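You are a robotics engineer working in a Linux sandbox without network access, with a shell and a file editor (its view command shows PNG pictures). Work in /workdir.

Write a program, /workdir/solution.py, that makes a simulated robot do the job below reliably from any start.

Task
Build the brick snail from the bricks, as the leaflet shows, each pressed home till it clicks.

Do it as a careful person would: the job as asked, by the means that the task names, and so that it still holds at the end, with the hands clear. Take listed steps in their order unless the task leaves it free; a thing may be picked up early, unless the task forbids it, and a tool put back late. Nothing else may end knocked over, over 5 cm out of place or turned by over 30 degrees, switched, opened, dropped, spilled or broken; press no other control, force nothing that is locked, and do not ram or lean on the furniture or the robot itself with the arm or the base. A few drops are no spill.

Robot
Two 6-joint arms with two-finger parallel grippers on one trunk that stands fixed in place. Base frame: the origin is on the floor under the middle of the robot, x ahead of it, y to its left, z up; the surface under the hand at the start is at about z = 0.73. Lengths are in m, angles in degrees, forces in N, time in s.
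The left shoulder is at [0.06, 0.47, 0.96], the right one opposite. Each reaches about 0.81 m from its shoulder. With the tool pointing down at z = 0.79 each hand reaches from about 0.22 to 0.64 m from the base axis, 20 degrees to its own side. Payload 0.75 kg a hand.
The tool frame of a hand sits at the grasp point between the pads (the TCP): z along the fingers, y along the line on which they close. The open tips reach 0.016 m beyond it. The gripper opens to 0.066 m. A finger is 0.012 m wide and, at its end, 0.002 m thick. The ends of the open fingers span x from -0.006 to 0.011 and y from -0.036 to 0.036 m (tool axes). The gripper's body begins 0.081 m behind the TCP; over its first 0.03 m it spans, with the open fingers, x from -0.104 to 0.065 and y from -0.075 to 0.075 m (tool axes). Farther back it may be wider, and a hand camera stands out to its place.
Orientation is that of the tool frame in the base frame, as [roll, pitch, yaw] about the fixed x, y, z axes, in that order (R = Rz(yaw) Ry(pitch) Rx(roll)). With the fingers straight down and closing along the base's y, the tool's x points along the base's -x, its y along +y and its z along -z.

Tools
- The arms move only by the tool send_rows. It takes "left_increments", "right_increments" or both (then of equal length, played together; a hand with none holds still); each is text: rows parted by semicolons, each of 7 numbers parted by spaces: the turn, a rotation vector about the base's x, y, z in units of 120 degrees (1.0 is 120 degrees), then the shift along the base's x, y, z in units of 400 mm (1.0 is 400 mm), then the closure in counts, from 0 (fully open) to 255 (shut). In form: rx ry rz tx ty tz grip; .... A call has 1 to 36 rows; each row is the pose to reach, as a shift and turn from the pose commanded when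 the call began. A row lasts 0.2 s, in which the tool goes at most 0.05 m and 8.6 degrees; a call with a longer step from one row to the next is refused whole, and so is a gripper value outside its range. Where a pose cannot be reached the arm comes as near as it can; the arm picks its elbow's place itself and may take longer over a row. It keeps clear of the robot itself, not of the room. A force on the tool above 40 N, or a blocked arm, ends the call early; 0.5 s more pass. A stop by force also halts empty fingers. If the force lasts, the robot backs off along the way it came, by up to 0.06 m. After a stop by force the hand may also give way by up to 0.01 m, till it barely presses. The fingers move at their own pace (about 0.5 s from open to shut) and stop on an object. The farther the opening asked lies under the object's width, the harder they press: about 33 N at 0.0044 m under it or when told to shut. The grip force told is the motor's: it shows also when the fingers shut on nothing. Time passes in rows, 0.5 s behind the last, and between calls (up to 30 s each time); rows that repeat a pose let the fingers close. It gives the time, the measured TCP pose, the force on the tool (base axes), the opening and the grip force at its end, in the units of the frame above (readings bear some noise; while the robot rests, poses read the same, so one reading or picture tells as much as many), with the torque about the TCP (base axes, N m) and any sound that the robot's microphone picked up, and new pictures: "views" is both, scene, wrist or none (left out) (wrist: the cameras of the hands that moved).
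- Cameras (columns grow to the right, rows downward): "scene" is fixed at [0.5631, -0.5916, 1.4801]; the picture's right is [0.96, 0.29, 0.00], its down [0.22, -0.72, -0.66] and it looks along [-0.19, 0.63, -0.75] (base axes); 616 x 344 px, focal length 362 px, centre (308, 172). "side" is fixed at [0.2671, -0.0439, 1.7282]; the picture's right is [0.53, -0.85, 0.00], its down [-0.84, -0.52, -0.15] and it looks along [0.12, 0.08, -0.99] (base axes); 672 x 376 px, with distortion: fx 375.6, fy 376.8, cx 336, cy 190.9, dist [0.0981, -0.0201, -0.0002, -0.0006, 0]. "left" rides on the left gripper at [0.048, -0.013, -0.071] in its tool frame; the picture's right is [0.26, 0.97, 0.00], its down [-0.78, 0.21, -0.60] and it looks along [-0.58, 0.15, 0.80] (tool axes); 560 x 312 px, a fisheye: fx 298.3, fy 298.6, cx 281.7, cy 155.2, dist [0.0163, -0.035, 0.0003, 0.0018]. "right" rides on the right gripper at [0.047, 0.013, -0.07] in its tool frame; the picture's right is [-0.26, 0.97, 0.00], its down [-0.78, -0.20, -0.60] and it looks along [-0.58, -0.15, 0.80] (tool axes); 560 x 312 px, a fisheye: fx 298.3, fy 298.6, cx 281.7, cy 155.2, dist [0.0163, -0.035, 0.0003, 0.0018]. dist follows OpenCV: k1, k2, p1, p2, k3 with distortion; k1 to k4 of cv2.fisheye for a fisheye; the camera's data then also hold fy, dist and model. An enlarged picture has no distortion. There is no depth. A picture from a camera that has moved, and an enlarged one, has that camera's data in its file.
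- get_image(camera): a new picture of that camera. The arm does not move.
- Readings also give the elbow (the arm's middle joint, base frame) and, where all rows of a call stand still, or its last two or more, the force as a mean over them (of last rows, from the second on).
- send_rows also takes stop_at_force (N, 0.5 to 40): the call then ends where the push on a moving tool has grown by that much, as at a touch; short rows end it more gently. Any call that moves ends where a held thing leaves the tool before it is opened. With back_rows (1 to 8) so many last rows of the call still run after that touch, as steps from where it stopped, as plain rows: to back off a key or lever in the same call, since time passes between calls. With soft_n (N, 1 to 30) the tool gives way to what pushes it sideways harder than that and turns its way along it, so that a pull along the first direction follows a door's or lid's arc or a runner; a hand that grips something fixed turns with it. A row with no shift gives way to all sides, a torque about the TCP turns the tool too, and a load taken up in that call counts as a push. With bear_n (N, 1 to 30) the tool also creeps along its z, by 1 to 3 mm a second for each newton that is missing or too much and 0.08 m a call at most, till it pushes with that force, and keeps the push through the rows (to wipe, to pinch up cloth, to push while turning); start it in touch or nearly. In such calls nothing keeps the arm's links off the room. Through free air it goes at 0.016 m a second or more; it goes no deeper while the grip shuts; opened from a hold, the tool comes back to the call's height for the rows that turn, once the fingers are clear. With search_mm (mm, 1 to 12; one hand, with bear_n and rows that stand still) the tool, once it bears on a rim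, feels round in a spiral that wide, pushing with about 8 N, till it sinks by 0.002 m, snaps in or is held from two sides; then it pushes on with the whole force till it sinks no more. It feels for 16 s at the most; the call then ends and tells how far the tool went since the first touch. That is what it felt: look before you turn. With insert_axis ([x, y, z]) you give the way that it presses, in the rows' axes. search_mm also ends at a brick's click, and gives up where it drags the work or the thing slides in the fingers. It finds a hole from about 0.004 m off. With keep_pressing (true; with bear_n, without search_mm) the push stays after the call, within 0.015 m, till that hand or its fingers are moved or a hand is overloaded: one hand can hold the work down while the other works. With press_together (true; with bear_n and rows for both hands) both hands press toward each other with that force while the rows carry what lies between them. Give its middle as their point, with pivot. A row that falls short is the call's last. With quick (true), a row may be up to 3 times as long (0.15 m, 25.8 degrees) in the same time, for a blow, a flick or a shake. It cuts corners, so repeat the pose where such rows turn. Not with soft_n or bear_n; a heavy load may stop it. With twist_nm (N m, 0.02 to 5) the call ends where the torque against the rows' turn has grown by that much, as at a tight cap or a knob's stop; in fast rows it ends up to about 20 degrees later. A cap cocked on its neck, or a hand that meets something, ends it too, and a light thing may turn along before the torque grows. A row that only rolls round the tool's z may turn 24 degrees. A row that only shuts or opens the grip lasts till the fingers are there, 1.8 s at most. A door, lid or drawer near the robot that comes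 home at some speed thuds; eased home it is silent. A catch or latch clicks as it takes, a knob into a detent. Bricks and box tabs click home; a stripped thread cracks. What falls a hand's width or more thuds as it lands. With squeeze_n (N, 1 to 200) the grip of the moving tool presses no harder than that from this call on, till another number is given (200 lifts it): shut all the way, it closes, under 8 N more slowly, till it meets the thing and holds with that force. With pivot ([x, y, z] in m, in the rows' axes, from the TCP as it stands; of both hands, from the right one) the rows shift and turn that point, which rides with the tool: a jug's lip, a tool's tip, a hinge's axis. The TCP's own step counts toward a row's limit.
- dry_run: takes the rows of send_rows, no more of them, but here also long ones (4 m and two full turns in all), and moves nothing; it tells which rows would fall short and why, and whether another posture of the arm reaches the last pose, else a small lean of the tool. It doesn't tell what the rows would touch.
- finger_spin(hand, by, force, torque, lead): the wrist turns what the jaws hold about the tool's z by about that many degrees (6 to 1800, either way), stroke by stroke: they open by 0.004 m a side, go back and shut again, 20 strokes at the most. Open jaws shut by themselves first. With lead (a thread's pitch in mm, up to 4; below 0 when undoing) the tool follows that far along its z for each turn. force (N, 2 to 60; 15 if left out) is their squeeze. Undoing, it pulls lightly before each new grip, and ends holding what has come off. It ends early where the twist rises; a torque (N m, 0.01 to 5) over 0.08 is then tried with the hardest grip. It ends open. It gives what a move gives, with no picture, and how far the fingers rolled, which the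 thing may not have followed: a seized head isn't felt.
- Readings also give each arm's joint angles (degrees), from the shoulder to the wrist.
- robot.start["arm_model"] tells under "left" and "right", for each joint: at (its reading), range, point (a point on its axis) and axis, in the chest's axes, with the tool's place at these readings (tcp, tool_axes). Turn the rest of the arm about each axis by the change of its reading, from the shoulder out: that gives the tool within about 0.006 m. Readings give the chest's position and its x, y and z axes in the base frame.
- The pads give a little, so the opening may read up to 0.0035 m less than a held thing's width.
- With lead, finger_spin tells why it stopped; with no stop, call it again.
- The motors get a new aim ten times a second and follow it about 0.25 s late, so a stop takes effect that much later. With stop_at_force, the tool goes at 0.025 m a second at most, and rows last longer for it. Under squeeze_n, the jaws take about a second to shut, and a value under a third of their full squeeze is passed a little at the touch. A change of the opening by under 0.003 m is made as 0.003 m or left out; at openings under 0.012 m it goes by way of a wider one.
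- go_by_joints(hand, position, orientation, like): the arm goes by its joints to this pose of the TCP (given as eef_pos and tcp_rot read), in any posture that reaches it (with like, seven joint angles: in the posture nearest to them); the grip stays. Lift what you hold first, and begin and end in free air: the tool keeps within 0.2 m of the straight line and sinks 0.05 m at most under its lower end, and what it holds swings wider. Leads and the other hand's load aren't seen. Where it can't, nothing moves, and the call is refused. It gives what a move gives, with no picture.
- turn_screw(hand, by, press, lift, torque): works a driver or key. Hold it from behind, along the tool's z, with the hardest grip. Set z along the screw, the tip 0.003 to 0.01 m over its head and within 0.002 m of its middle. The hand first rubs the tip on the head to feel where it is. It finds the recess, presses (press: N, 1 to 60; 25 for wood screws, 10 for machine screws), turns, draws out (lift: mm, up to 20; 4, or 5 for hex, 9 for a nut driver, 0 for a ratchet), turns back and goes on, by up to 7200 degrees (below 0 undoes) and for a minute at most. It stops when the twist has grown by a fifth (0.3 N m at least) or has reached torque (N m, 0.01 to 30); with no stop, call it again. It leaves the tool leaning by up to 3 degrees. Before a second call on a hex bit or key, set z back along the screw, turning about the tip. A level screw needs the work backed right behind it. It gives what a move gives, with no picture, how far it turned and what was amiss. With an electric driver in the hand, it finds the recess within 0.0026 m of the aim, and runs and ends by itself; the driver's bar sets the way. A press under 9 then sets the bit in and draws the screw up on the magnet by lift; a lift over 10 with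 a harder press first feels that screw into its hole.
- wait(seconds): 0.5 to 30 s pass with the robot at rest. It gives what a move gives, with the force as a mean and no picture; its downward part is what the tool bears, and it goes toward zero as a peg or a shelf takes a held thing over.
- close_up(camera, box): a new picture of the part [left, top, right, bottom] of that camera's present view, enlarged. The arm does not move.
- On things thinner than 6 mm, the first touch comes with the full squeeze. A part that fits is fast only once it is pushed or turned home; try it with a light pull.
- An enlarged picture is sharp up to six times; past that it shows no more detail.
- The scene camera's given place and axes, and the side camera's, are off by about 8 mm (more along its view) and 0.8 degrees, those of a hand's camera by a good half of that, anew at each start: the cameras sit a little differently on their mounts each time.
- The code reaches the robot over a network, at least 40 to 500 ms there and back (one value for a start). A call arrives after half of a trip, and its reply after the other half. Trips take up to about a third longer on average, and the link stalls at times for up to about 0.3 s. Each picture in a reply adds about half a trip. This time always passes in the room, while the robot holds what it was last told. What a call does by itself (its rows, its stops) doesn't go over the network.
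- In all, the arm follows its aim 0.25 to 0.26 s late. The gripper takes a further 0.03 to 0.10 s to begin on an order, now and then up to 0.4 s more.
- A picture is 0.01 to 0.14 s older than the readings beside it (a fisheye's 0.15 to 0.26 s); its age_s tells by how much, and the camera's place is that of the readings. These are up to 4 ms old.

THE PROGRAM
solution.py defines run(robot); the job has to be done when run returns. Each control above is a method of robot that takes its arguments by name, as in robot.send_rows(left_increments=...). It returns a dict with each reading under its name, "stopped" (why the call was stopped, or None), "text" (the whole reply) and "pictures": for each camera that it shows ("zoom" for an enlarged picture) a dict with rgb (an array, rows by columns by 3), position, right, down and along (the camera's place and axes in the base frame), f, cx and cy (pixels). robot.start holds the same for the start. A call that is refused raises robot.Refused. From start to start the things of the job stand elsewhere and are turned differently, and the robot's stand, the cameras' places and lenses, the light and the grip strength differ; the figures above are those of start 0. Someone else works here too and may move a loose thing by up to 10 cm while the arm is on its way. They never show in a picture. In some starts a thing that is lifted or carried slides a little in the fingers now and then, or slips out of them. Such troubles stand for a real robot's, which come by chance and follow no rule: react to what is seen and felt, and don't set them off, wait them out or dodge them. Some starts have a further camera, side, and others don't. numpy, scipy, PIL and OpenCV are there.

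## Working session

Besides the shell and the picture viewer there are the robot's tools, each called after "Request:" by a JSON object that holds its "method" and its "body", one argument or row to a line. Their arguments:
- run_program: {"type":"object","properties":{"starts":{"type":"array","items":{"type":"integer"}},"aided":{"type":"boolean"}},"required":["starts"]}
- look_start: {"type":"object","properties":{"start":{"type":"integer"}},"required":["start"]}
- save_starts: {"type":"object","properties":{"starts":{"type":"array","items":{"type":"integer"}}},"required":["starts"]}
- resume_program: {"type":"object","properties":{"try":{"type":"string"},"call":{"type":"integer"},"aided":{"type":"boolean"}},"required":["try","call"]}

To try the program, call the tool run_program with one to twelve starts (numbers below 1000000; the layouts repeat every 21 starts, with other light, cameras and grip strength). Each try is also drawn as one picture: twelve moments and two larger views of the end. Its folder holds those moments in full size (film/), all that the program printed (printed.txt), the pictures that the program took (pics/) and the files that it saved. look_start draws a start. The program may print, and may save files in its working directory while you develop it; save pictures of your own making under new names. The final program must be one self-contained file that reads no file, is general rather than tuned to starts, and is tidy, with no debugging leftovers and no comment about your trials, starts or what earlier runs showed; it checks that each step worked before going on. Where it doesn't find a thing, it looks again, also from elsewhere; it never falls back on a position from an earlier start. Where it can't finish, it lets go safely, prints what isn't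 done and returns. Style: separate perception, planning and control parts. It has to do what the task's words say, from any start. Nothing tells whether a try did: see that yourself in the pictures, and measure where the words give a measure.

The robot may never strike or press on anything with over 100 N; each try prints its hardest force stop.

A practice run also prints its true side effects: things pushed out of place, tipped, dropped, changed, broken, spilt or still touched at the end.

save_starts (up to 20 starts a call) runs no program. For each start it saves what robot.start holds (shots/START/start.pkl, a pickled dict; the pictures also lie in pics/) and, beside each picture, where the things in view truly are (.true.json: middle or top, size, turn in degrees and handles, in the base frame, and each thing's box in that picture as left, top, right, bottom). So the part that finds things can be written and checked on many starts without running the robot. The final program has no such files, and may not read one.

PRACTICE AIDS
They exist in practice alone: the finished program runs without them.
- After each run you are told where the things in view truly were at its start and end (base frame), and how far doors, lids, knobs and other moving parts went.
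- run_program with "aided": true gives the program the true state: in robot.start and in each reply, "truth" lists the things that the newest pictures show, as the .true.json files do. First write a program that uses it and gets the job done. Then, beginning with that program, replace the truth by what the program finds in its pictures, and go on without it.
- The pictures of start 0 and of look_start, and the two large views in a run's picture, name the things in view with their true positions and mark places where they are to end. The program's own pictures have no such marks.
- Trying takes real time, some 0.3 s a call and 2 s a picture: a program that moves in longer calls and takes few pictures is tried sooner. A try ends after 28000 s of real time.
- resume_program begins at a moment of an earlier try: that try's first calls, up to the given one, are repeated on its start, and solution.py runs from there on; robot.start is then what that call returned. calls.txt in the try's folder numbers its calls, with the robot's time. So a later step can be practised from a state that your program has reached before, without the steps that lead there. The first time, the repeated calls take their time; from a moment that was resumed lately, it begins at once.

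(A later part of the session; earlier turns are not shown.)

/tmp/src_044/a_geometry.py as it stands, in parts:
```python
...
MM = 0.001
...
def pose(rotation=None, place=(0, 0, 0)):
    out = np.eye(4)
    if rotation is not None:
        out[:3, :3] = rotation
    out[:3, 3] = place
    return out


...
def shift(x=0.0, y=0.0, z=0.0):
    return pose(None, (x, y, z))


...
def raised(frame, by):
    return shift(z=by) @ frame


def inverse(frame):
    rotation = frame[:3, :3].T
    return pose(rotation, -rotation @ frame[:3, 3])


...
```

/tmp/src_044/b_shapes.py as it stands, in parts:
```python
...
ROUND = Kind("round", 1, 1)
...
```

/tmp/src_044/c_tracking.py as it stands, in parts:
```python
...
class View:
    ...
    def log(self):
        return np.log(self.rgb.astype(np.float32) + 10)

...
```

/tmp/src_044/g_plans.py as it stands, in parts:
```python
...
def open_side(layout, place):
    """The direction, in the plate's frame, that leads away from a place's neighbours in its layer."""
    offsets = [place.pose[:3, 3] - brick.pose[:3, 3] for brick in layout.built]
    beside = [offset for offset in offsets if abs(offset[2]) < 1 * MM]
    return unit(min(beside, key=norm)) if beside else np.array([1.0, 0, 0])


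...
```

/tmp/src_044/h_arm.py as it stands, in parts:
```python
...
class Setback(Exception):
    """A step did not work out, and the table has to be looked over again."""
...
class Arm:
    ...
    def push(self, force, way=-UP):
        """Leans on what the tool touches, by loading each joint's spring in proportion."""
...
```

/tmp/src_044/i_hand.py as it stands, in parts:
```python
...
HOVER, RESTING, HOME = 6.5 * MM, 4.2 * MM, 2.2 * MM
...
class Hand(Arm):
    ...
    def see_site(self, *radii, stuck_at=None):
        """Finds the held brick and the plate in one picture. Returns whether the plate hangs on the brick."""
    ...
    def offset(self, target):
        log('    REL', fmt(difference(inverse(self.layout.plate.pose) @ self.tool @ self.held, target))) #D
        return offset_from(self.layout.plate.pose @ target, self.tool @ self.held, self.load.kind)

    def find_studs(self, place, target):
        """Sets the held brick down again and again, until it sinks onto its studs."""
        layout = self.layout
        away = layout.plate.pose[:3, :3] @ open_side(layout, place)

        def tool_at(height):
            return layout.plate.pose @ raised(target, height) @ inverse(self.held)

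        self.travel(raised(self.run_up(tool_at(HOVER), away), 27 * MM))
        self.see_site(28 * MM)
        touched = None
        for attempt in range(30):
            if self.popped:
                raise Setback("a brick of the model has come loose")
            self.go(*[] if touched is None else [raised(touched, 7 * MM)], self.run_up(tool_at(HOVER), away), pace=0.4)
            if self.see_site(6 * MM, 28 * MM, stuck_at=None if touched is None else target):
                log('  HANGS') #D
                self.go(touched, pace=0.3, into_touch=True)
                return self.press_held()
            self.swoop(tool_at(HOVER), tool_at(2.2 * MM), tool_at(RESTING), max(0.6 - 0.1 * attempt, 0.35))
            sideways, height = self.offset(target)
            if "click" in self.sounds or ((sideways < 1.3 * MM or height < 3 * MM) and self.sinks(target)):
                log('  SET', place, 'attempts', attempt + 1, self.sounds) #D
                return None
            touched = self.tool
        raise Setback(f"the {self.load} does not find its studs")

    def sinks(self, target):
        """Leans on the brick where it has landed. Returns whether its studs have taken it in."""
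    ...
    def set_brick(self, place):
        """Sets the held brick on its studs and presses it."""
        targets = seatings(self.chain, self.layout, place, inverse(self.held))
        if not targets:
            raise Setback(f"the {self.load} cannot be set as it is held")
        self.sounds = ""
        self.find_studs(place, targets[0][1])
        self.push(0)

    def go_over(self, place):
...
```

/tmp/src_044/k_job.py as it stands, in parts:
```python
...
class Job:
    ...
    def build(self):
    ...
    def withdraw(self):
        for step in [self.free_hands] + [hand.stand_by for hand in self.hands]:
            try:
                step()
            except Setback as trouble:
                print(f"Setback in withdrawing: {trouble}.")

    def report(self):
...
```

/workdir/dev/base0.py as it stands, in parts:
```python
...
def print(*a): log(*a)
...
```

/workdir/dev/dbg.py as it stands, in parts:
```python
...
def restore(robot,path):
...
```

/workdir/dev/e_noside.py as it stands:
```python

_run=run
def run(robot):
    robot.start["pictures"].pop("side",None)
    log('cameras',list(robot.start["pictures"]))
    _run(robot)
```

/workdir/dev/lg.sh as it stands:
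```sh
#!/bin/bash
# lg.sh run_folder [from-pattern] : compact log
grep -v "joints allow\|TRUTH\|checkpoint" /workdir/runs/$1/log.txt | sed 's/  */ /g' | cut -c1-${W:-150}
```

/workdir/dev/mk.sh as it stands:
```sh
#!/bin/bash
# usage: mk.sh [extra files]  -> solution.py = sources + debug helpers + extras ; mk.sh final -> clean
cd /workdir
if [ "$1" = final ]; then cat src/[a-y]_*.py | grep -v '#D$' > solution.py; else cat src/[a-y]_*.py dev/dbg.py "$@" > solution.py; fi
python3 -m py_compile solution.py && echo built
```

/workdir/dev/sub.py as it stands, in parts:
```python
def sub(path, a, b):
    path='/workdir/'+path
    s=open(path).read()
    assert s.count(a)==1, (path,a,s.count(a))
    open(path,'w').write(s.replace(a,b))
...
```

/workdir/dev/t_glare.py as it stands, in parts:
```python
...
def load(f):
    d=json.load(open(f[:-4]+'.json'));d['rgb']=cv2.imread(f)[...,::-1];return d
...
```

```bash
cd /workdir; cat > dev/st_ease.py <<'E'
import glob,re,sys,numpy as np
for d in sorted(sum((glob.glob('runs/%s_*'%p) for p in sys.argv[1:]),[])):
    try: L=[l.strip() for l in open(d+'/log.txt')]
    except: continue
    cur=None;seq=[];snd=''
    for s in L:
        if s.startswith('====='): cur=s[6:]
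        if cur!='black round': continue
        if s.startswith('SOUND'): snd=s[13:]
        m=re.match(r'push (\S+) \[(.*?)\].*xyz \[(.*?)\]',s)
        if m:
            f=float(m[1]);F=float(m[2].split(',')[2]);z=float(m[3].split()[2])
            if f>0: seq.append((f,F,z))
            else:
                if seq and seq[0][0]==2 and (snd or seq[0][2]-seq[-1][2]>.6): print(d[5:],snd,' '.join('%4.1fN/%4.1f'%(F,seq[0][2]-z) for f,F,z in seq))
                seq=[];snd=''
E
python3 dev/st_ease.py 03[4-9] 04[0-4]
```

```text
034_start13 click  3.1N/ 0.0  5.6N/ 0.4  5.9N/ 1.5  6.5N/ 3.1
034_start13 click  5.5N/ 0.0  5.7N/ 0.9  6.2N/ 2.2  9.7N/ 2.7
034_start14 click  3.3N/ 0.0  5.1N/ 0.4  5.5N/ 1.6  8.3N/ 3.2
034_start14 click  8.5N/ 0.0
034_start14   2.5N/ 0.0  1.4N/ 3.5  1.7N/ 7.3  2.3N/12.6  1.6N/18.7  2.2N/26.4  2.6N/34.1  2.0N/43.4  2.0N/53.4
034_start14   1.8N/ 0.0  1.9N/ 3.2  2.6N/ 7.4  2.4N/13.8  1.9N/20.7  1.5N/28.1  2.3N/36.4  2.1N/45.2  2.2N/54.4
034_start14   1.0N/ 0.0  1.9N/ 3.3  2.1N/ 7.6  2.2N/13.5  2.3N/20.1  1.5N/29.2  1.8N/37.9  1.9N/47.1  2.2N/56.4
034_start14   1.1N/ 0.0  1.6N/ 3.9  2.4N/ 8.5  2.0N/14.4  2.1N/20.6  1.8N/28.5  2.2N/37.6  2.1N/47.4  2.1N/57.2
034_start15   4.4N/ 0.0  5.0N/ 1.9 10.3N/ 2.5 12.1N/ 2.6 13.3N/ 2.6 14.0N/ 2.6
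034_start15 click  6.2N/ 0.0
034_start17 click  4.4N/ 0.0  5.4N/ 1.4 10.0N/ 3.0
034_start17 click  2.3N/ 0.0  5.5N/ 0.7  5.0N/ 2.7  8.6N/ 3.1
034_start18 pop  4.8N/ 0.0  5.6N/ 0.8 11.2N/ 1.5
034_start18 click  6.0N/ 0.0
034_start18 click  4.6N/ 0.0  5.7N/ 0.2  4.6N/ 2.4 10.3N/ 2.9
034_start4 click  3.2N/ 0.0  5.5N/ 0.4  5.7N/ 1.6 10.2N/ 3.2
034_start4 click  3.6N/ 0.0  4.6N/ 1.9  8.9N/ 3.1
037_start12 pop  9.4N/ 0.0
037_start12 click  3.9N/ 0.0  7.7N/ 1.6
037_start13 click  5.0N/ 0.0  6.1N/ 0.5  6.1N/ 1.6 10.0N/ 2.5
037_start8 click  4.2N/ 0.0  5.1N/ 1.0  5.6N/ 2.4
038_start108 click  4.9N/ 0.0  5.6N/ 2.8 11.8N/ 3.0
038_start108 click  7.9N/ 0.0 11.4N/ 0.1 11.2N/ 0.2 10.2N/ 4.3
038_start111 click  4.3N/ 0.0  4.8N/ 0.5  5.4N/ 1.6  7.0N/ 3.1
038_start111 click  5.2N/ 0.0  5.3N/ 0.6  6.0N/ 2.5 11.2N/ 2.8
038_start115 click  3.5N/ 0.0  6.0N/ 0.9  5.2N/ 2.9
038_start115 click  2.8N/ 0.0  4.5N/ 0.4  5.0N/ 1.8  7.7N/ 3.2
038_start116 click  5.4N/ 0.0
038_start116 click  4.1N/ 0.0  6.3N/ 0.3  5.8N/ 2.9
038_start124 click  4.0N/ 0.0  5.8N/-0.0  8.1N/ 0.1  8.6N/ 1.8  7.3N/ 4.0 13.3N/ 4.3 12.4N/ 4.4 14.6N/ 4.6 16.6N/ 5.1
038_start124 click  2.2N/ 0.0  4.6N/ 0.5  5.5N/ 0.6  5.8N/ 1.9  7.5N/ 3.3
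038_start14 click  4.5N/ 0.0  5.5N/ 1.3  7.2N/ 3.1
038_start14 click  2.7N/ 0.0  5.5N/ 0.6  6.1N/ 3.2
038_start16 click  4.4N/ 0.0  5.3N/ 1.1  6.3N/ 2.8
038_start16 click  3.5N/ 0.0  5.6N/ 0.4  7.0N/ 3.0
038_start20 click  2.9N/ 0.0  5.5N/ 0.3  5.8N/ 0.6  6.0N/ 2.2 11.2N/ 3.2
038_start20 click  4.0N/ 0.0  5.5N/ 1.1  6.2N/ 3.0
039_start211 click  2.4N/ 0.0  4.8N/ 0.5  5.5N/ 3.2
039_start211 click  4.0N/ 0.0  5.8N/ 0.1  5.5N/ 1.4  9.1N/ 3.0
039_start212 click  3.2N/ 0.0  4.9N/ 1.0  4.8N/ 2.3  8.8N/ 3.3
039_start212 click  2.3N/ 0.0  5.0N/ 0.6  5.8N/ 1.0  5.9N/ 2.6 11.5N/ 3.4
039_start215 click  5.4N/ 0.0  5.5N/ 1.5  8.0N/ 2.8
039_start215 click  3.1N/ 0.0  6.3N/ 0.7  6.6N/ 3.0
039_start222 pop  8.8N/ 0.0 10.3N/ 0.0 13.2N/-0.0
039_start222 click  3.7N/ 0.0  6.3N/ 0.5  5.7N/ 1.8  8.9N/ 2.9
039_start222 click 10.8N/ 0.0
039_start222 click  3.7N/ 0.0  6.5N/ 0.5  5.3N/ 2.9 12.8N/ 3.3
039_start223 pop  6.9N/ 0.0
039_start223 click  5.0N/ 0.0 10.5N/ 0.1  9.7N/ 0.1 10.8N/ 0.4
039_start223 pop  7.5N/ 0.0  5.2N/ 1.7  7.3N/ 3.8 11.8N/ 3.9 11.8N/ 3.9 14.7N/ 4.1
039_start223 pop  6.5N/ 0.0
039_start229 click  5.2N/ 0.0  5.9N/ 0.3  5.8N/ 0.8  8.4N/ 2.6
039_start229 click  4.3N/ 0.0  5.4N/ 0.8  5.1N/ 2.0  9.0N/ 3.0
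042_start5 click  3.6N/ 0.0  5.0N/ 0.3  6.7N/ 0.8  6.3N/ 3.2
042_start5 click  3.5N/ 0.0  5.5N/ 0.3  5.7N/ 1.9  8.5N/ 3.1
042_start8 click  5.2N/ 0.0  5.9N/ 0.2  5.8N/ 1.5  8.2N/ 3.0
042_start8 click  3.5N/ 0.0  4.0N/ 2.5
044_start12 click  5.9N/ 0.0  5.6N/ 1.2  5.9N/ 2.3 10.4N/ 2.5 12.6N/ 2.8
044_start12 click  3.7N/ 0.0  5.1N/ 0.1  5.5N/ 1.1  5.6N/ 2.6 11.1N/ 3.0
044_start13 click  4.9N/ 0.0  5.5N/ 0.7  6.2N/ 1.3  6.8N/ 2.9
044_start18 pop, click  4.3N/ 0.0  5.8N/ 1.9
044_start18 pop, click  8.0N/ 0.0
044_start18 click  2.9N/ 0.0  5.0N/ 1.1  6.3N/ 3.3
044_start20   2.0N/ 0.0  7.2N/ 0.9  9.5N/ 0.9 10.8N/ 0.8 12.1N/ 0.9
044_start20 pop  7.9N/ 0.0  8.3N/-0.0 10.1N/ 0.1
044_start20 pop  6.3N/ 0.0 10.9N/-0.0 13.0N/-0.0 13.3N/ 0.1
044_start20 pop  1.5N/ 0.0 10.9N/ 0.9 10.8N/ 0.8 12.3N/ 0.9 15.1N/ 1.0
044_start20 pop  6.5N/ 0.0  8.5N/ 0.0
044_start20 pop  9.0N/ 0.0 11.5N/-0.0 11.5N/-0.0 12.8N/-0.0
044_start20   1.5N/ 0.0  9.3N/ 0.6 10.7N/ 0.7 12.7N/ 0.6 12.1N/ 0.6
044_start20   1.5N/ 0.0  7.7N/ 0.8  9.8N/ 0.8 12.9N/ 0.8 12.2N/ 0.9
044_start20 pop  5.2N/ 0.0  9.1N/ 0.0
044_start20 pop  9.9N/ 0.0  9.6N/ 0.0 13.4N/-0.0
```

```bash
cd /workdir; cat runs/03[89]_*/log.txt runs/04[24]_*/log.txt | grep "  SET " | sed 's/heard.*//' | awk '{k=$3" "$4; if($3=="round")k="round"; a[k]=a[k]" "$NF} END{for(k in a)print k":"a[k]}' | while read l; do echo "${l%%:*}: $(echo ${l#*:} | tr ' ' '\n' | sort -n | uniq -c | awk '{printf "%s×%s ",$2,$1}')"; done; grep -h "held 0" runs/03[89]_*/log.txt runs/04[24]_*/log.txt | awk '{n=substr($3,2)+0; if(n<60 && n>35) print $2}' | sort -n | uniq -c | awk '{printf "%s×%s ",$2,$1}'
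```

```text
round: 1×12 2×11 3×5 4×3 5×2 6×1 7×1 9×1 14×1 
2x2 slope: 1×25 2×23 3×10 4×4 5×1 6×1 7×1 8×1 
2x2 brick: 1×34 2×22 3×6 4×3 6×1 
2x4 brick: 1×27 2×18 3×14 4×4 6×1 7×1 11×1 
2x3 brick: 1×35 2×22 3×7 4×1 5×1 
0.40×1 0.46×1 0.47×3 0.48×2 0.49×5 0.50×12 0.51×12 0.52×16 0.53×12 0.54×15 0.55×18 0.56×32 0.57×20 0.58×40 0.59×19 0.60×29 0.61×19 0.62×27 0.63×21 0.64×14 0.65×15 0.66×19 0.67×5 0.68×6 0.69×5 0.70×6 0.71×3 0.73×1 0.74×2 0.75×2 0.76×1 0.77×2 0.78×3 0.80×1 0.82×1 0.87×1 0.91×1 
```

```bash
cd /workdir; python3 - <<'E'
import sys;sys.path.insert(0,'dev')
from sub import sub
sub('src/i_hand.py','''        def tool_at(height):
            return layout.plate.pose @ raised(target, height) @ inverse(self.held)
''','''        def tool_at(height):
            return layout.plate.pose @ raised(aim, height) @ inverse(self.held)
''')
sub('src/i_hand.py','''        layout = self.layout
        away = layout.plate.pose[:3, :3] @ open_side(layout, place)
''','''        layout, aim, touched = self.layout, target, None
        away = layout.plate.pose[:3, :3] @ open_side(layout, place)
''')
sub('src/i_hand.py','''        self.see_site(28 * MM)
        touched = None
''','''        self.see_site(28 * MM)
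''')
sub('src/i_hand.py','''stuck_at=None if touched is None else target):''','''stuck_at=None if touched is None else aim):''')
sub('src/i_hand.py','''            sideways, height = self.offset(target)
            if "click" in self.sounds or ((sideways < 1.3 * MM or height < 3 * MM) and self.sinks(target)):
                log('  SET', place, 'attempts', attempt + 1, self.sounds) #D
                return None
            touched = self.tool
        raise Setback(f"the {self.load} does not find its studs")
''','''            sideways, height = self.offset(aim)
            near = sideways < 1.3 * MM or height < 3 * MM
            if "click" in self.sounds or (near and self.sinks(aim)):
                log('  SET', place, 'attempts', attempt + 1, self.sounds) #D
                return None
            if near and place.kind is ROUND:
                aim = self.apparent(target)
            touched = self.tool
        raise Setback(f"the {self.load} does not find its studs")

    def apparent(self, target):
        """Where the round brick will seem to be once it is on its target.

        It is too small to tell its distance from the camera, but while it rests on the stud its height shows the error.
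        """
        ray = (inverse(self.layout.plate.pose) @ self.tool @ (self.held - self.mount))[:3, 3]
        error = self.offset(target)[1] - RESTING
        log('    APPARENT', ray * error / ray[2] / MM) #D
        return shift(*ray * error / ray[2]) @ target if abs(error) < 3 * MM else target
''')
E
cd runs/044_start13; python3 ../../dev/mont.py /tmp/m.png 2 900 v141_top.jpg v142_top.jpg; sed -n 752,766p log.txt | cut -c1-200
```

```text
      go [  -3.1    1.4   -2.0 |  0.4   0.2  -0.4] t 1007 w 0.0144 [-2.9, 4.76, 1.73] sync [-0.976 -0.103 -1.849]
    held 0.62 n50 [  -0.1   -0.0    0.1 |  0.1  -0.1  -0.0]
      go [  -0.5   -1.4    3.7 | -0.2   0.1  -0.1] t 1009 w 0.0144 [-3.64, 6.09, 5.14] sync [-1.055 -0.138 -2.009]
      go [  -0.6    1.5   -0.9 |  0.5   0.2   0.1] t 1012 w 0.0234 [0.28, -0.61, -3.37] sync [ 0.735 -0.167  0.754]
      go [   0.3   -0.5    1.6 | -0.3  -0.4  -0.1] t 1017 w 0.0234 [4.71, -0.54, 0.31] sync [0.227 0.145 1.509]
PICK black round [0.283 0.013] 0.10 0.0316
      go [   0.4    0.9    0.2 |  0.3  -0.3   0.2] t 1023 w 0.032 [-3.4, -7.07, 0.21] sync [-1.29  -0.069 -2.464]
    sight round 1 rise 0 0.65 0.71 n77 [  -1.1   -2.2    0.5 |  0.1   0.2   0.9]
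      pic 110 locate
      go [   0.5   -1.5   -0.6 | -0.1   0.1  -0.1] t 1025 w 0.032 [0.5, 1.31, 1.81] sync [-0.84   0.111  0.263]
    sight round 1 rise 0 0.58 0.69 n77 [  -0.0    0.4    0.3 |  0.4   0.0  -2.1]
      pic 111 locate
      go [   1.0   -1.2   -0.1 | -0.1  -0.0   0.1] t 1027 w 0.032 [-2.41, -5.53, 2.03] sync [-1.104  0.099 -1.96 ]
      go [   1.0   -0.6    0.1 | -0.1  -0.2   0.0] t 1028 w 0.032 [-0.23, -0.91, 2.15] sync [-0.858  0.114 -0.338]
    shut 0.0144 33.0
```

View /tmp/m.png

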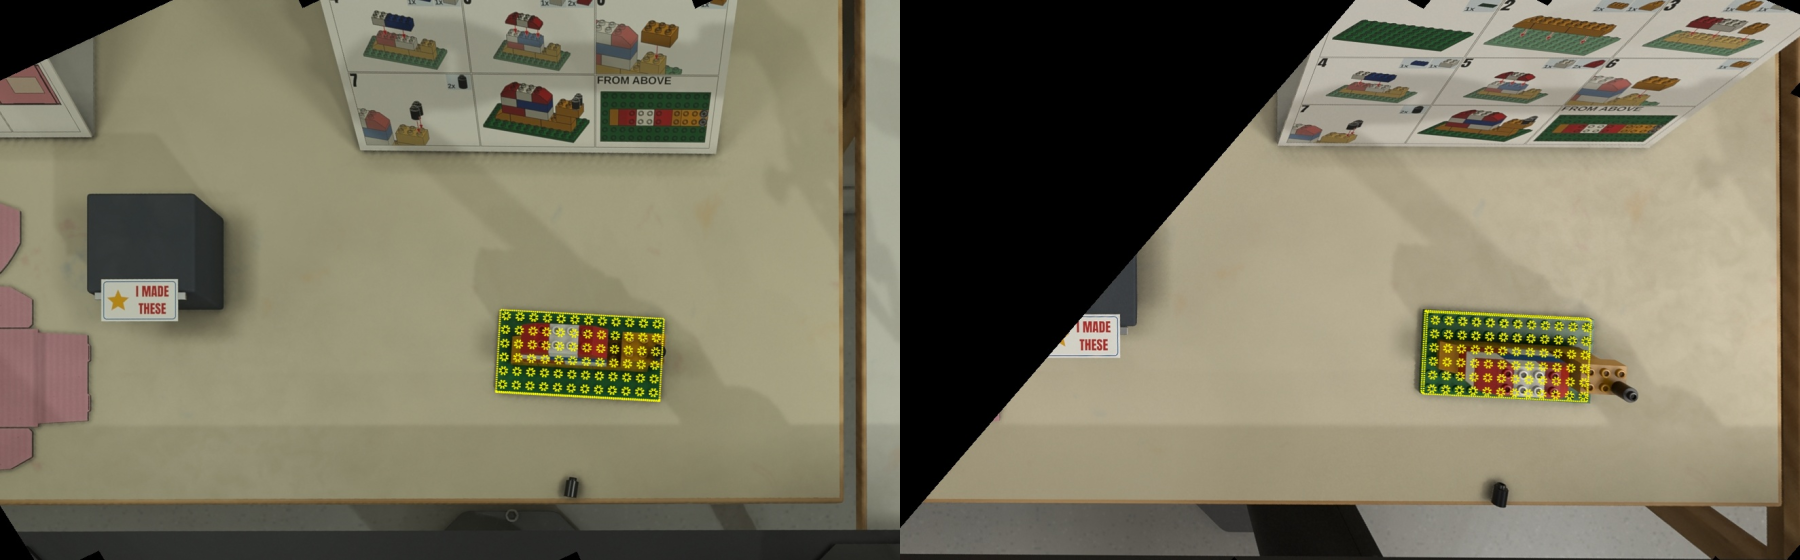

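```bash
cd /workdir; cat > dev/e_res.py <<'E'

import glob
def run(robot):
    t=robot.start['time']
    cks=[f for d in RES_DIRS for f in glob.glob('/workdir/runs/%s/ck_*.pkl'%d) if abs(float(f.split('ck_')[1][:-4])-t)<.06]
    log('CK',cks);job=restore(robot,cks[0]);job.hands[0].popped='044_start20' in cks[0]
    job.recover_=job.recover;first=[1]
    def rec():
        if first: first.pop()
        else: job.recover_()
    job.recover=rec
    try: job.build()
    except Unfinished as e: print(e)
    job.withdraw();job.report()
RES_DIRS='044_start20 039_start215 039_start222 038_start115 038_start111'.split()
E
dev/mk.sh dev/e_res.py
for r in 039_start215 039_start222 038_start115 038_start111; do t=$(grep -A1 "===== black round" runs/$r/log.txt | grep checkpoint | head -1 | awk '{print $2}'); echo $r $t $(awk -v t=$t '$2==t' runs/$r/calls.txt); done
```

```text
built
039_start215 860.1 499 860.1 s send_rows
039_start222 912.3 512 912.3 s send_rows
038_start115 855.6 501 855.6 s send_rows
038_start111 789.1 466 789.1 s send_rows
```

Request:
{"method": "resume_program", "body": {
  "try": "044_start20",
  "call": 822
}}

```text
start 20: the program ran to its end; ended at 1898 s after 172 calls; force stops 0; side effects: none; picture: runs/046_start20/film.png
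truly, at the start (base frame, m): green base plate middle [0.466, -0.117, 0.735], turned 83.0 degrees; yellow two-by-two sloped brick middle [0.304, -0.28, 0.742], turned -87.0 degrees; yellow two-by-four brick middle [0.257, -0.038, 0.742], turned -165.0 degrees; yellow two-by-four brick middle [0.422, 0.02, 0.742], turned 179.0 degrees; red two-by-three brick middle [0.369, 0.146, 0.742], turned 78.0 degrees; white two-by-three brick middle [0.394, -0.398, 0.742], turned -96.0 degrees; yellow two-by-two brick middle [0.31, 0.083, 0.742], turned -7.0 degrees; white two-by-two brick middle [0.541, 0.058, 0.742], turned -156.0 degrees; blue two-by-four brick middle [0.409, -0.333, 0.742], turned -14.0 degrees; red two-by-two sloped brick middle [0.336, -0.096, 0.742], turned 127.0 degrees; white two-by-two brick middle [0.311, -0.158, 0.742], turned 127.0 degrees; red two-by-two sloped brick middle [0.241, 0.029, 0.742], turned -85.0 degrees; yellow two-by-three brick middle [0.288, 0.282, 0.742], turned -21.0 degrees; black round brick middle [0.421, 0.064, 0.742], turned 13.0 degrees; black round brick middle [0.491, 0.181, 0.742], turned -164.0 degrees; sticker middle [0.381, 0.325, 0.805], turned -90.0 degrees
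truly, at the end (base frame, m): green base plate middle [0.42, -0.158, 0.735], turned 83.0 degrees; yellow two-by-two sloped brick middle [0.428, -0.095, 0.748], turned 83.0 degrees; yellow two-by-four brick middle [0.414, -0.206, 0.748], turned -97.0 degrees; yellow two-by-four brick middle [0.422, -0.142, 0.748], turned 83.0 degrees; red two-by-three brick middle [0.425, -0.119, 0.767], turned 83.0 degrees; white two-by-three brick middle [0.419, -0.166, 0.767], turned -97.0 degrees; yellow two-by-two brick middle [0.412, -0.222, 0.767], turned 83.0 degrees; white two-by-two brick middle [0.422, -0.142, 0.806], turned -97.0 degrees; blue two-by-four brick middle [0.42, -0.158, 0.787], turned 83.0 degrees; red two-by-two sloped brick middle [0.426, -0.111, 0.806], turned 83.0 degrees; white two-by-two brick middle [0.426, -0.111, 0.787], turned 173.0 degrees; red two-by-two sloped brick middle [0.418, -0.174, 0.806], turned -97.0 degrees; yellow two-by-three brick middle [0.411, -0.23, 0.787], turned -97.0 degrees; black round brick middle [0.401, -0.245, 0.806], turned 10.0 degrees; black round brick middle [0.416, -0.247, 0.806], turned 87.0 degrees; sticker middle [0.381, 0.325, 0.805], turned -90.0 degrees
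truly, parts that move: gift box front wall turns from 90 (shut) to 0 (open) degrees: 0 at the start, 0 to 0 on the way, 0 at the end
The snail is built; every brick clicked and was seen in its place.
```

```bash
cd /workdir; ls runs | tail -3; W=200 dev/lg.sh 046_start20 | grep "REL \|APPARENT\|SET\|SOUND\|PICK\|END\|MEND\|TOP" | sed 's/sync \[[^]]*\]//'; grep -n "apparent" src/*.py; tail -20 solution.py
```

```text
044_start20
045_start20
046_start20
 SOUND heard: click
 MEND yellow 2x3 brick heard: click
PICK black round [ 0.298 -0.116] 0.09 0.0316
 REL [ -0.8 0.7 3.1 | 0.0 -0.2 -0.3]
 REL [ -1.8 0.0 2.1 | -0.1 0.6 -0.1]
 APPARENT [ 0.3 1.128 -2.124]
 REL [ -1.0 0.2 3.8 | 0.2 0.0 0.2]
 REL [ -1.4 2.2 1.5 | 0.2 1.0 -0.0]
 APPARENT [ 0.346 1.446 -2.684]
 REL [ -0.1 0.1 3.8 | -0.2 0.0 0.1]
 SOUND heard: click
 SET black round attempts 3 heard: click
 SOUND heard: pop
 MEND yellow 2x3 brick 
 MEND red 2x2 slope 
 MEND white 2x2 brick 
 MEND red 2x2 slope 
 SOUND heard: click
 MEND black round heard: click
PICK black round [ 0.317 -0.004] 0.09 0.0316
 REL [ -1.1 -0.5 2.4 | -0.1 0.3 -0.0]
 REL [ -0.3 -0.4 1.7 | -0.4 0.4 -0.9]
 APPARENT [ 0.367 1.353 -2.535]
 REL [ 1.5 2.5 3.6 | 0.2 -0.3 -0.1]
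 REL [ 0.0 0.1 3.1 | -0.1 -0.1 -0.0]
 SOUND heard: click
 SET black round attempts 3 heard: click
src/i_hand.py:311:                aim = self.apparent(target)
src/i_hand.py:315:    def apparent(self, target):
    return job
def dump_view(hand,view,piece,spot,plate):
    L=hand.layout
    pickle.dump(dict(rgb=view.rgb,f=view.focal,centre=view.centre,frame=view.frame,blocked=view.blocked,piece=(piece.colour,KINDS_.index(piece.kind)),spot=spot,plate=plate,
        built=[LEAFLET.index(b) for b in L.built],loose=[(p.colour,KINDS_.index(p.kind),p.pose) for p in L.loose]),open('sv_%03d.pkl'%(N[0]+1),'wb'))

import glob
def run(robot):
    t=robot.start['time']
    cks=[f for d in RES_DIRS for f in glob.glob('/workdir/runs/%s/ck_*.pkl'%d) if abs(float(f.split('ck_')[1][:-4])-t)<.06]
    log('CK',cks);job=restore(robot,cks[0]);job.hands[0].popped='044_start20' in cks[0]
    job.recover_=job.recover;first=[1]
    def rec():
        if first: first.pop()
        else: job.recover_()
    job.recover=rec
    try: job.build()
    except Unfinished as e: print(e)
    job.withdraw();job.report()
RES_DIRS='044_start20 039_start215 039_start222 038_start115 038_start111'.split()
```

```bash
cd /workdir; W=170 dev/lg.sh 046_start20 | awk '/REL \[ -0.1 0.1 3.8/{f=1} f' | head -24; grep -h -B6 -A2 "heard: pop" runs/03[89]_*/log.txt runs/04[24]_start{5,8,12,13,18}/log.txt 2>/dev/null | grep -v "pic \|sight\|held" | sed 's/  */ /g; s/sync \[[^]]*\]//' | cut -c1-130 | head -70
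```

```text
 REL [ -0.1 0.1 3.8 | -0.2 0.0 0.1]
 push 2.0 [3.73, 1.49, 4.71] sync [-0.41 0.44 0.611] xyz [ 409.433 -246.515 822.439] w 0.0144
 push 3.2 [3.48, 0.64, 5.47] sync [-0.388 0.248 0.75 ] xyz [ 409.165 -246.514 821.565] w 0.0144
 push 4.4 [2.73, 0.66, 5.53] sync [-0.587 0.444 0.42 ] xyz [ 407.884 -246.935 820.075] w 0.0144
 push 5.6000000000000005 [3.93, -0.42, 12.32] sync [-0.059 0.473 0.792] xyz [ 407.712 -246.728 819.898] w 0.0144
 SOUND heard: click
 push 6.800000000000001 [2.83, -1.19, 14.31] sync [-0.062 0.385 0.307] xyz [ 407.724 -246.83 819.806] w 0.0144
 push 0 [4.19, 3.3, -0.28] sync [0.08 0.599 1.346] xyz [ 407.652 -246.72 819.829] w 0.0144
 SET black round attempts 3 heard: click
 SOUND heard: pop
 push 0 [3.7, 2.88, -0.08] sync [0.054 0.569 1.045] xyz [ 407.749 -246.932 819.822] w 0.0144
 go [ -1.3 -1.3 0.0 | 0.2 -0.1 0.2] t 1692 w 0.0234 [-0.47, 0.36, -3.86] sync [ 0.07 0.698 -0.368]
 go [ -1.0 -1.9 -0.0 | -0.1 0.2 -0.1] t 1698 w 0.0659 [0.04, 0.24, 1.75] sync [-0.8 -0.033 -0.008]
 sight plate 12 rise 0 0.54 0.63 n1686 [ -3.8 5.8 0.9 | 0.4 0.1 -0.3]
 sight plate 12 rise 0 0.56 0.65 n1686 [ -3.8 5.8 0.8 | 0.4 0.1 -0.3]
 pic 9 locate
 misfit yellow 2x3 brick 0.69 n232 [ 0.2 -0.0 0.7 | 0.1 0.2 -0.2]
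 go [ -0.5 -1.8 -0.2 | 0.0 -0.0 0.2] t 1703 w 0.0141 [1.62, 0.82, 2.17] sync [-0.771 0.328 0.206]
 sight plate 12 rise 0 0.57 0.63 n1088 [ -0.1 0.2 0.1 | 0.3 0.0 0.1]
 pic 10 locate
 go [ -0.5 -1.0 0.3 | 0.2 -0.1 0.0] t 1705 w 0.0141 [1.05, 0.78, 2.16] sync [-0.797 0.202 0.002]
 go [ 0.4 -0.5 1.6 | -0.1 -0.1 -0.1] t 1707 w 0.0141 [-1.66, -1.34, 3.82] sync [-0.707 -0.04 -0.622]
 push 20 [5.56, 4.58, 26.64] sync [-0.126 1.02 1.226] xyz [ 416.502 -222.797 814.961] w 0.0139
 push 23 [4.99, 4.25, 32.17] sync [0.186 0.906 1.268] xyz [ 416.509 -222.897 814.966] w 0.0139
 hang? 0.27 [ 7.4 5.8 12.3 | -5.8 0.6 1.2]
 REL [ 0.2 -0.3 2.2 | 0.2 -0.1 -0.1]
 push 2.0 [1.07, 0.12, 8.77]  xyz [356.435 219.298 823.389] w 0.0145
 push 3.2 [1.28, -0.51, 10.33]  xyz [356.435 219.298 823.389] w 0.0145
 SOUND heard: pop
 push 4.4 [1.75, -0.17, 13.16]  xyz [356.444 219.397 823.394] w 0.0145
 push 0 [1.72, -1.17, 4.7]  xyz [356.645 219.101 823.393] w 0.0145
--
 push 3.2 [1.55, -0.44, 6.26]  xyz [357.166 218.053 821.826] w 0.0145
 push 4.4 [1.44, -0.36, 5.72]  xyz [357.371 217.855 820.52 ] w 0.0145
 SOUND heard: click
 push 5.6000000000000005 [1.25, 0.46, 8.89]  xyz [357.385 218.156 819.419] w 0.0145
 push 0 [-0.87, 0.82, 1.06]  xyz [357.377 217.957 819.515] w 0.0145
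 SET black round attempts 4 heard: click
 SOUND heard: pop
 push 0 [-1.04, 0.53, -1.43]  xyz [357.477 218.057 819.515] w 0.0145
 go [ -1.0 0.6 -0.4 | -0.0 0.0 -0.0] t 1222 w 0.0234 [-0.15, -0.32, -3.83] 
--
 go [ -0.1 0.2 0.4 | -0.2 0.1 0.1] t 923 w 0.0143 [0.46, 0.92, 1.91] 
 SOUND heard: pop
 REL [ 0.8 0.3 2.9 | 0.1 0.2 -0.1]
 push 2.0 [-0.35, 0.76, 6.9]  xyz [412.554 -86.426 825.111] w 0.0143
--
 push 2.0 [2.0, 3.29, 7.55]  xyz [398.66 -91.545 825.144] w 0.0143
 push 3.2 [0.81, 2.05, 5.21]  xyz [398.152 -93.629 823.487] w 0.0143
 push 4.4 [-0.66, 0.92, 7.28]  xyz [397.589 -96.813 821.349] w 0.0143
 push 5.6000000000000005 [2.26, 6.19, 11.84]  xyz [397.653 -97.614 821.265] w 0.0143
 push 6.800000000000001 [-0.08, 3.07, 11.85]  xyz [397.248 -99.486 821.2 ] w 0.0143
 push 8.0 [1.64, 6.23, 14.72]  xyz [ 397.329 -100.11 820.999] w 0.0143
 SOUND heard: pop
 push 0 [-0.91, -1.13, -0.86]  xyz [ 396.796 -102.467 821.145] w 0.0143
 SET black round attempts 3 heard: pop
 push 0 [-0.41, -0.15, -1.57]  xyz [ 396.272 -102.931 821.272] w 0.0143
 go [ -0.6 -0.7 -0.7 | -0.4 0.3 0.0] t 1161 w 0.0235 [0.44, 0.77, -3.89] 
--
 go [ -0.1 -2.7 -0.4 | -0.4 0.3 -0.1] t 1193 w 0.0 [0.49, 0.43, 2.12] 
 go [ 0.5 -2.4 -0.0 | -0.2 0.3 -0.1] t 1194 w 0.0 [5.45, 6.76, -1.61] 
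 go [ 0.7 -0.7 -0.4 | -0.3 0.3 -0.1] t 1196 w 0.0 [-4.74, -5.21, 0.11] 
 SOUND heard: click
 go [ 0.3 -1.3 1.1 | -0.7 0.5 -0.1] t 1198 w 0.0 [0.45, 0.69, 7.71] 
 SOUND heard: pop
 push 2.0 [-2.55, -1.34, 6.5]  xyz [ 390.921 -108.349 833.98 ] w 0.0
 push 0 [-1.51, -1.33, -1.35]  xyz [ 389.959 -109.704 834.112] w 0.0
 go [ -0.9 -1.3 0.2 | -0.3 0.2 0.1] t 1203 w 0.0 [0.65, 0.8, -3.63] 
 TOP heard: clickheard: pop
 go [ 0.8 -2.3 -0.9 | -0.6 0.6 -0.2] t 1206 w 0.0659 [1.01, 1.37, 1.96] 
--
 REL [ 0.3 0.6 2.8 | 0.3 -0.2 0.1]
 push 2.0 [-0.28, -1.2, 4.32]  xyz [ 538.021 -358.348 822.753] w 0.0143
 SOUND heard: click
 push 3.2 [4.0, -0.65, 5.84]  xyz [ 535.903 -357.245 820.842] w 0.0143
 SOUND heard: pop, click
 push 0 [1.43, 0.54, -0.48]  xyz [ 535.207 -357.559 820.858] w 0.0143
 SET black round attempts 2 heard: clickheard: pop, click
 push 0 [5.73, 0.84, 0.94]  xyz [ 535.207 -357.559 820.858] w 0.0143
 go [ -0.7 -0.4 -0.3 | -0.1 0.4 0.0] t 1600 w 0.0234 [-0.02, -0.41, -3.66] 
--
 misfit black round 0.74 n77 [ 0.2 -0.1 1.1 | 0.1 0.9 0.0]
 go [ -0.1 -0.4 -0.5 | -0.1 -0.1 -0.1] t 1693 w 0.0 [-7.51, -1.56, -0.14] 
 go [ -0.2 0.1 -0.0 | 0.0 -0.3 -0.1] t 1696 w 0.0 [1.47, 0.56, 2.03] 
 SOUND heard: pop, click
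 go [ 0.7 0.7 1.3 | 0.0 -0.3 0.0] t 1697 w 0.0 [0.07, 0.46, 4.96] 
 push 2.0 [2.0, -0.52, 7.96]  xyz [ 534.183 -355.951 834.235] w 0.0
 push 0 [-0.08, -0.06, -0.52]  xyz [ 533.996 -356.764 834.454] w 0.0
 go [ -0.9 -0.5 -0.5 | 0.0 -0.1 -0.1] t 1702 w 0.0 [0.16, 0.12, -3.76] 
 MEND black round heard: pop, click
--
 push 2.0 [0.42, -0.69, 2.94]  xyz [ 546.751 -354.818 825.028] w 0.0143
 push 3.2 [2.08, -0.65, 4.95]  xyz [ 546.229 -354.205 823.911] w 0.0143
 SOUND heard: click
```

```bash
cd /workdir; python3 - <<'E'
import glob,re,numpy as np
A=[]
for d in glob.glob('runs/03[89]_*')+glob.glob('runs/04[24]_*'):
    L=[l.strip() for l in open(d+'/log.txt')]
    for i,s in enumerate(L):
        if s.startswith('SET ') and 'round' not in s:
            b=[x for x in L[i-6:i] if x.startswith('push')];a=[x for x in L[i:i+3] if x.startswith('push')]
            if b and a and b[-1].startswith('push 0'):
                g=lambda x:[float(v) for v in re.match(r'push 0 \[(.*?)\]',x)[1].split(',')]
                A.append(g(b[-1])+g(a[0]))
A=np.array(A);print(len(A));print(np.sqrt((A**2).mean(0)).round(1),np.abs(A).max(0).round(1))
E
```

```text
264
[1.8 1.8 0.9 2.3 2.2 1.4] [5.7 6.7 3.5 5.9 7.3 2.7]
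```

```bash
cd /workdir; sed -n 284,325p src/i_hand.py
```

```text
        return offset_from(self.layout.plate.pose @ target, self.tool @ self.held, self.load.kind)

    def find_studs(self, place, target):
        """Sets the held brick down again and again, until it sinks onto its studs."""
        layout, aim, touched = self.layout, target, None
        away = layout.plate.pose[:3, :3] @ open_side(layout, place)

        def tool_at(height):
            return layout.plate.pose @ raised(aim, height) @ inverse(self.held)

        self.travel(raised(self.run_up(tool_at(HOVER), away), 27 * MM))
        self.see_site(28 * MM)
        for attempt in range(30):
            if self.popped:
                raise Setback("a brick of the model has come loose")
            self.go(*[] if touched is None else [raised(touched, 7 * MM)], self.run_up(tool_at(HOVER), away), pace=0.4)
            if self.see_site(6 * MM, 28 * MM, stuck_at=None if touched is None else aim):
                log('  HANGS') #D
                self.go(touched, pace=0.3, into_touch=True)
                return self.press_held()
            self.swoop(tool_at(HOVER), tool_at(2.2 * MM), tool_at(RESTING), max(0.6 - 0.1 * attempt, 0.35))
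            sideways, height = self.offset(aim)
            near = sideways < 1.3 * MM or height < 3 * MM
            if "click" in self.sounds or (near and self.sinks(aim)):
                log('  SET', place, 'attempts', attempt + 1, self.sounds) #D
                return None
            if near and place.kind is ROUND:
                aim = self.apparent(target)
            touched = self.tool
        raise Setback(f"the {self.load} does not find its studs")

    def apparent(self, target):
        """Where the round brick will seem to be once it is on its target.

        It is too small to tell its distance from the camera, but while it rests on the stud its height shows the error.
        """
        ray = (inverse(self.layout.plate.pose) @ self.tool @ (self.held - self.mount))[:3, 3]
        error = self.offset(target)[1] - RESTING
        log('    APPARENT', ray * error / ray[2] / MM) #D
        return shift(*ray * error / ray[2]) @ target if abs(error) < 3 * MM else target

    def sinks(self, target):
```

```bash
cd /workdir; python3 - <<'E'
import sys;sys.path.insert(0,'dev')
from sub import sub
sub('src/i_hand.py','''            sideways, height = self.offset(aim)
            near = sideways < 1.3 * MM or height < 3 * MM
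            if "click" in self.sounds or (near and self.sinks(aim)):
                log('  SET', place, 'attempts', attempt + 1, self.sounds) #D
                return None
            if near and place.kind is ROUND:
                aim = self.apparent(target)
            touched = self.tool
''','''            if "click" in self.sounds:
                log('  SET', place, 'attempts', attempt + 1, self.sounds) #D
                return self.push(0)
            sideways, height = self.offset(aim)
            if sideways < 1.3 * MM or height < 3 * MM:
                if self.sinks(aim):
                    log('  SET', place, 'attempts', attempt + 1, self.sounds) #D
                    return None
                if place.kind is ROUND:
                    aim = self.apparent(target)
            touched = self.tool
''')
sub('src/i_hand.py','''abs(error) < 3 * MM else target''','''abs(error) < 3.8 * MM else target''')
sub('src/i_hand.py','''        self.find_studs(place, targets[0][1])
        self.push(0)
''','''        self.find_studs(place, targets[0][1])
''')
E
dev/mk.sh dev/e_res.py
```

```text
built
```

Request:
{"method": "resume_program", "body": {
  "try": "039_start215",
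  "call": 499
}}

```text
start 215: the program crashed; ended at 860 s after 0 calls; force stops 0; side effects: none; picture: runs/047_start215/film.png
truly, at the start (base frame, m): green base plate middle [0.447, -0.08, 0.735], turned 90.0 degrees; yellow two-by-two sloped brick middle [0.416, -0.264, 0.742], turned 160.0 degrees; yellow two-by-four brick middle [0.393, 0.084, 0.742], turned 41.0 degrees; yellow two-by-four brick middle [0.539, -0.129, 0.742], turned -70.0 degrees; red two-by-three brick middle [0.479, 0.137, 0.742], turned 156.0 degrees; white two-by-three brick middle [0.331, -0.015, 0.742], turned 13.0 degrees; yellow two-by-two brick middle [0.295, 0.163, 0.742], turned -163.0 degrees; white two-by-two brick middle [0.579, 0.122, 0.742], turned -103.0 degrees; blue two-by-four brick middle [0.326, -0.181, 0.742], turned 58.0 degrees; red two-by-two sloped brick middle [0.502, -0.23, 0.742], turned -106.0 degrees; white two-by-two brick middle [0.322, -0.262, 0.742], turned 163.0 degrees; red two-by-two sloped brick middle [0.425, 0.204, 0.742], turned -75.0 degrees; yellow two-by-three brick middle [0.351, 0.267, 0.742], turned 55.0 degrees; black round brick middle [0.272, 0.078, 0.742], turned 85.0 degrees; black round brick middle [0.475, 0.045, 0.742], turned -95.0 degrees; sticker middle [0.431, 0.375, 0.805], turned -90.0 degrees
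truly, at the end (base frame, m): green base plate middle [0.411, -0.121, 0.735], turned 106.0 degrees; yellow two-by-two sloped brick middle [0.393, -0.059, 0.748], turned 106.0 degrees; yellow two-by-four brick middle [0.407, -0.106, 0.748], turned 106.0 degrees; yellow two-by-four brick middle [0.425, -0.167, 0.748], turned -74.0 degrees; red two-by-three brick middle [0.4, -0.083, 0.767], turned 106.0 degrees; white two-by-three brick middle [0.414, -0.129, 0.767], turned 106.0 degrees; yellow two-by-two brick middle [0.429, -0.182, 0.767], turned -74.0 degrees; white two-by-two brick middle [0.407, -0.106, 0.806], turned -74.0 degrees; blue two-by-four brick middle [0.411, -0.121, 0.786], turned 106.0 degrees; red two-by-two sloped brick middle [0.398, -0.075, 0.806], turned 106.0 degrees; white two-by-two brick middle [0.398, -0.075, 0.787], turned -164.0 degrees; red two-by-two sloped brick middle [0.416, -0.136, 0.806], turned -73.0 degrees; yellow two-by-three brick middle [0.432, -0.19, 0.786], turned 106.0 degrees; black round brick middle [0.272, 0.078, 0.742], turned 85.0 degrees; black round brick middle [0.475, 0.045, 0.742], turned -95.0 degrees; sticker middle [0.431, 0.375, 0.805], turned -90.0 degrees
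truly, parts that move: gift box front wall turns from 90 (shut) to 0 (open) degrees: 0 at the start, 0 to 0 on the way, 0 at the end
Traceback (most recent call last):
  File "solution.py", line 2632, in run
    log('CK',cks);job=restore(robot,cks[0]);job.hands[0].popped='044_start20' in cks[0]
                      ~~~~~~~^^^^^^^^^^^^^^
  File "solution.py", line 2613, in restore
    job=Job(R);job.robot=robot;state=pickle.load(open(path,'rb'));job.fixed_cameras=state['cams']
                                                                                    ~~~~~^^^^^^^^
KeyError: 'cams'
```

Request:
{"method": "resume_program", "body": {
  "try": "039_start222",
  "call": 512
}}

```text
start 222: the program crashed; ended at 912 s after 0 calls; force stops 0; side effects: none; picture: runs/048_start222/film.png
truly, at the start (base frame, m): green base plate middle [0.401, 0.105, 0.735], turned -69.0 degrees; yellow two-by-two sloped brick middle [0.336, -0.122, 0.742], turned 124.0 degrees; yellow two-by-four brick middle [0.363, 0.335, 0.742], turned 91.0 degrees; yellow two-by-four brick middle [0.324, -0.196, 0.742], turned -109.0 degrees; red two-by-three brick middle [0.265, 0.286, 0.742], turned -26.0 degrees; white two-by-three brick middle [0.647, -0.235, 0.742], turned -60.0 degrees; yellow two-by-two brick middle [0.281, 0.355, 0.742], turned -135.0 degrees; white two-by-two brick middle [0.543, 0.056, 0.742], turned 102.0 degrees; blue two-by-four brick middle [0.513, -0.14, 0.742], turned 126.0 degrees; red two-by-two sloped brick middle [0.531, -0.238, 0.742], turned -58.0 degrees; white two-by-two brick middle [0.27, -0.273, 0.742], turned -70.0 degrees; red two-by-two sloped brick middle [0.276, 0.119, 0.742], turned -75.0 degrees; yellow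 two-by-three brick middle [0.511, 0.27, 0.742], turned 22.0 degrees; black round brick middle [0.575, 0.186, 0.742], turned 137.0 degrees; black round brick middle [0.426, 0.322, 0.742], turned 4.0 degrees; sticker middle [0.431, 0.475, 0.805], turned -90.0 degrees
truly, at the end (base frame, m): green base plate middle [0.377, 0.132, 0.735], turned -69.0 degrees; yellow two-by-two sloped brick middle [0.399, 0.072, 0.748], turned -69.0 degrees; yellow two-by-four brick middle [0.359, 0.177, 0.748], turned 111.0 degrees; yellow two-by-four brick middle [0.382, 0.117, 0.748], turned -69.0 degrees; red two-by-three brick middle [0.391, 0.095, 0.767], turned -69.0 degrees; white two-by-three brick middle [0.374, 0.14, 0.767], turned -69.0 degrees; yellow two-by-two brick middle [0.354, 0.192, 0.767], turned -159.0 degrees; white two-by-two brick middle [0.394, 0.087, 0.786], turned 111.0 degrees; blue two-by-four brick middle [0.377, 0.132, 0.786], turned 111.0 degrees; red two-by-two sloped brick middle [0.371, 0.147, 0.806], turned 111.0 degrees; white two-by-two brick middle [0.382, 0.117, 0.806], turned -69.0 degrees; red two-by-two sloped brick middle [0.394, 0.087, 0.806], turned -69.0 degrees; yellow two-by-three brick middle [0.351, 0.199, 0.786], turned -69.0 degrees; black round brick middle [0.575, 0.186, 0.742], turned 137.0 degrees; black round brick middle [0.426, 0.322, 0.742], turned 4.0 degrees; sticker middle [0.431, 0.475, 0.805], turned -90.0 degrees
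truly, parts that move: gift box right front ear turns from 90 (shut) to 0 (open) degrees: -0 at the start, -0 to -0 on the way, -0 at the end
Traceback (most recent call last):
  File "solution.py", line 2632, in run
    log('CK',cks);job=restore(robot,cks[0]);job.hands[0].popped='044_start20' in cks[0]
                      ~~~~~~~^^^^^^^^^^^^^^
  File "solution.py", line 2613, in restore
    job=Job(R);job.robot=robot;state=pickle.load(open(path,'rb'));job.fixed_cameras=state['cams']
                                                                                    ~~~~~^^^^^^^^
KeyError: 'cams'
```

```bash
cd /workdir; for r in $(ls runs | tail -2); do echo $r; W=200 dev/lg.sh $r | grep "REL \|APPARENT\|SET\|SOUND\|PICK\|END\|MEND\|TOP"; done
```

```text
047_start215
048_start222
```

```bash
cd /workdir; sed -i "s/job.fixed_cameras=state\['cams'\]/job.fixed_cameras=state.get('cams',job.fixed_cameras)/" dev/dbg.py; dev/mk.sh dev/e_res.py; python3 - <<'E'
import pickle
for f in ('runs/039_start215/ck_0860.1.pkl','runs/039_start222/ck_0912.3.pkl'):
    s=pickle.load(open(f,'rb'));print(list(s),list(s['ground']),list(s['hands'][0]))
E
```

```text
built
['builder', 'hands', 'gives', 'plate', 'loose', 'built', 'zooms', 'blocks', 'ground'] ['extent', '_room'] ['doubt', 'closure', 'aim', 'aim_is_guess', 'looked_from', 'mount', 'has_bearings']
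['builder', 'hands', 'gives', 'plate', 'loose', 'built', 'zooms', 'blocks', 'ground'] ['extent', '_room'] ['doubt', 'closure', 'aim', 'aim_is_guess', 'looked_from', 'mount', 'has_bearings']
```

```bash
cd /workdir; rm -rf /tmp/src_049; cp -r src /tmp/src_049; dev/mk.sh dev/e_noside.py
```

```text
built
```

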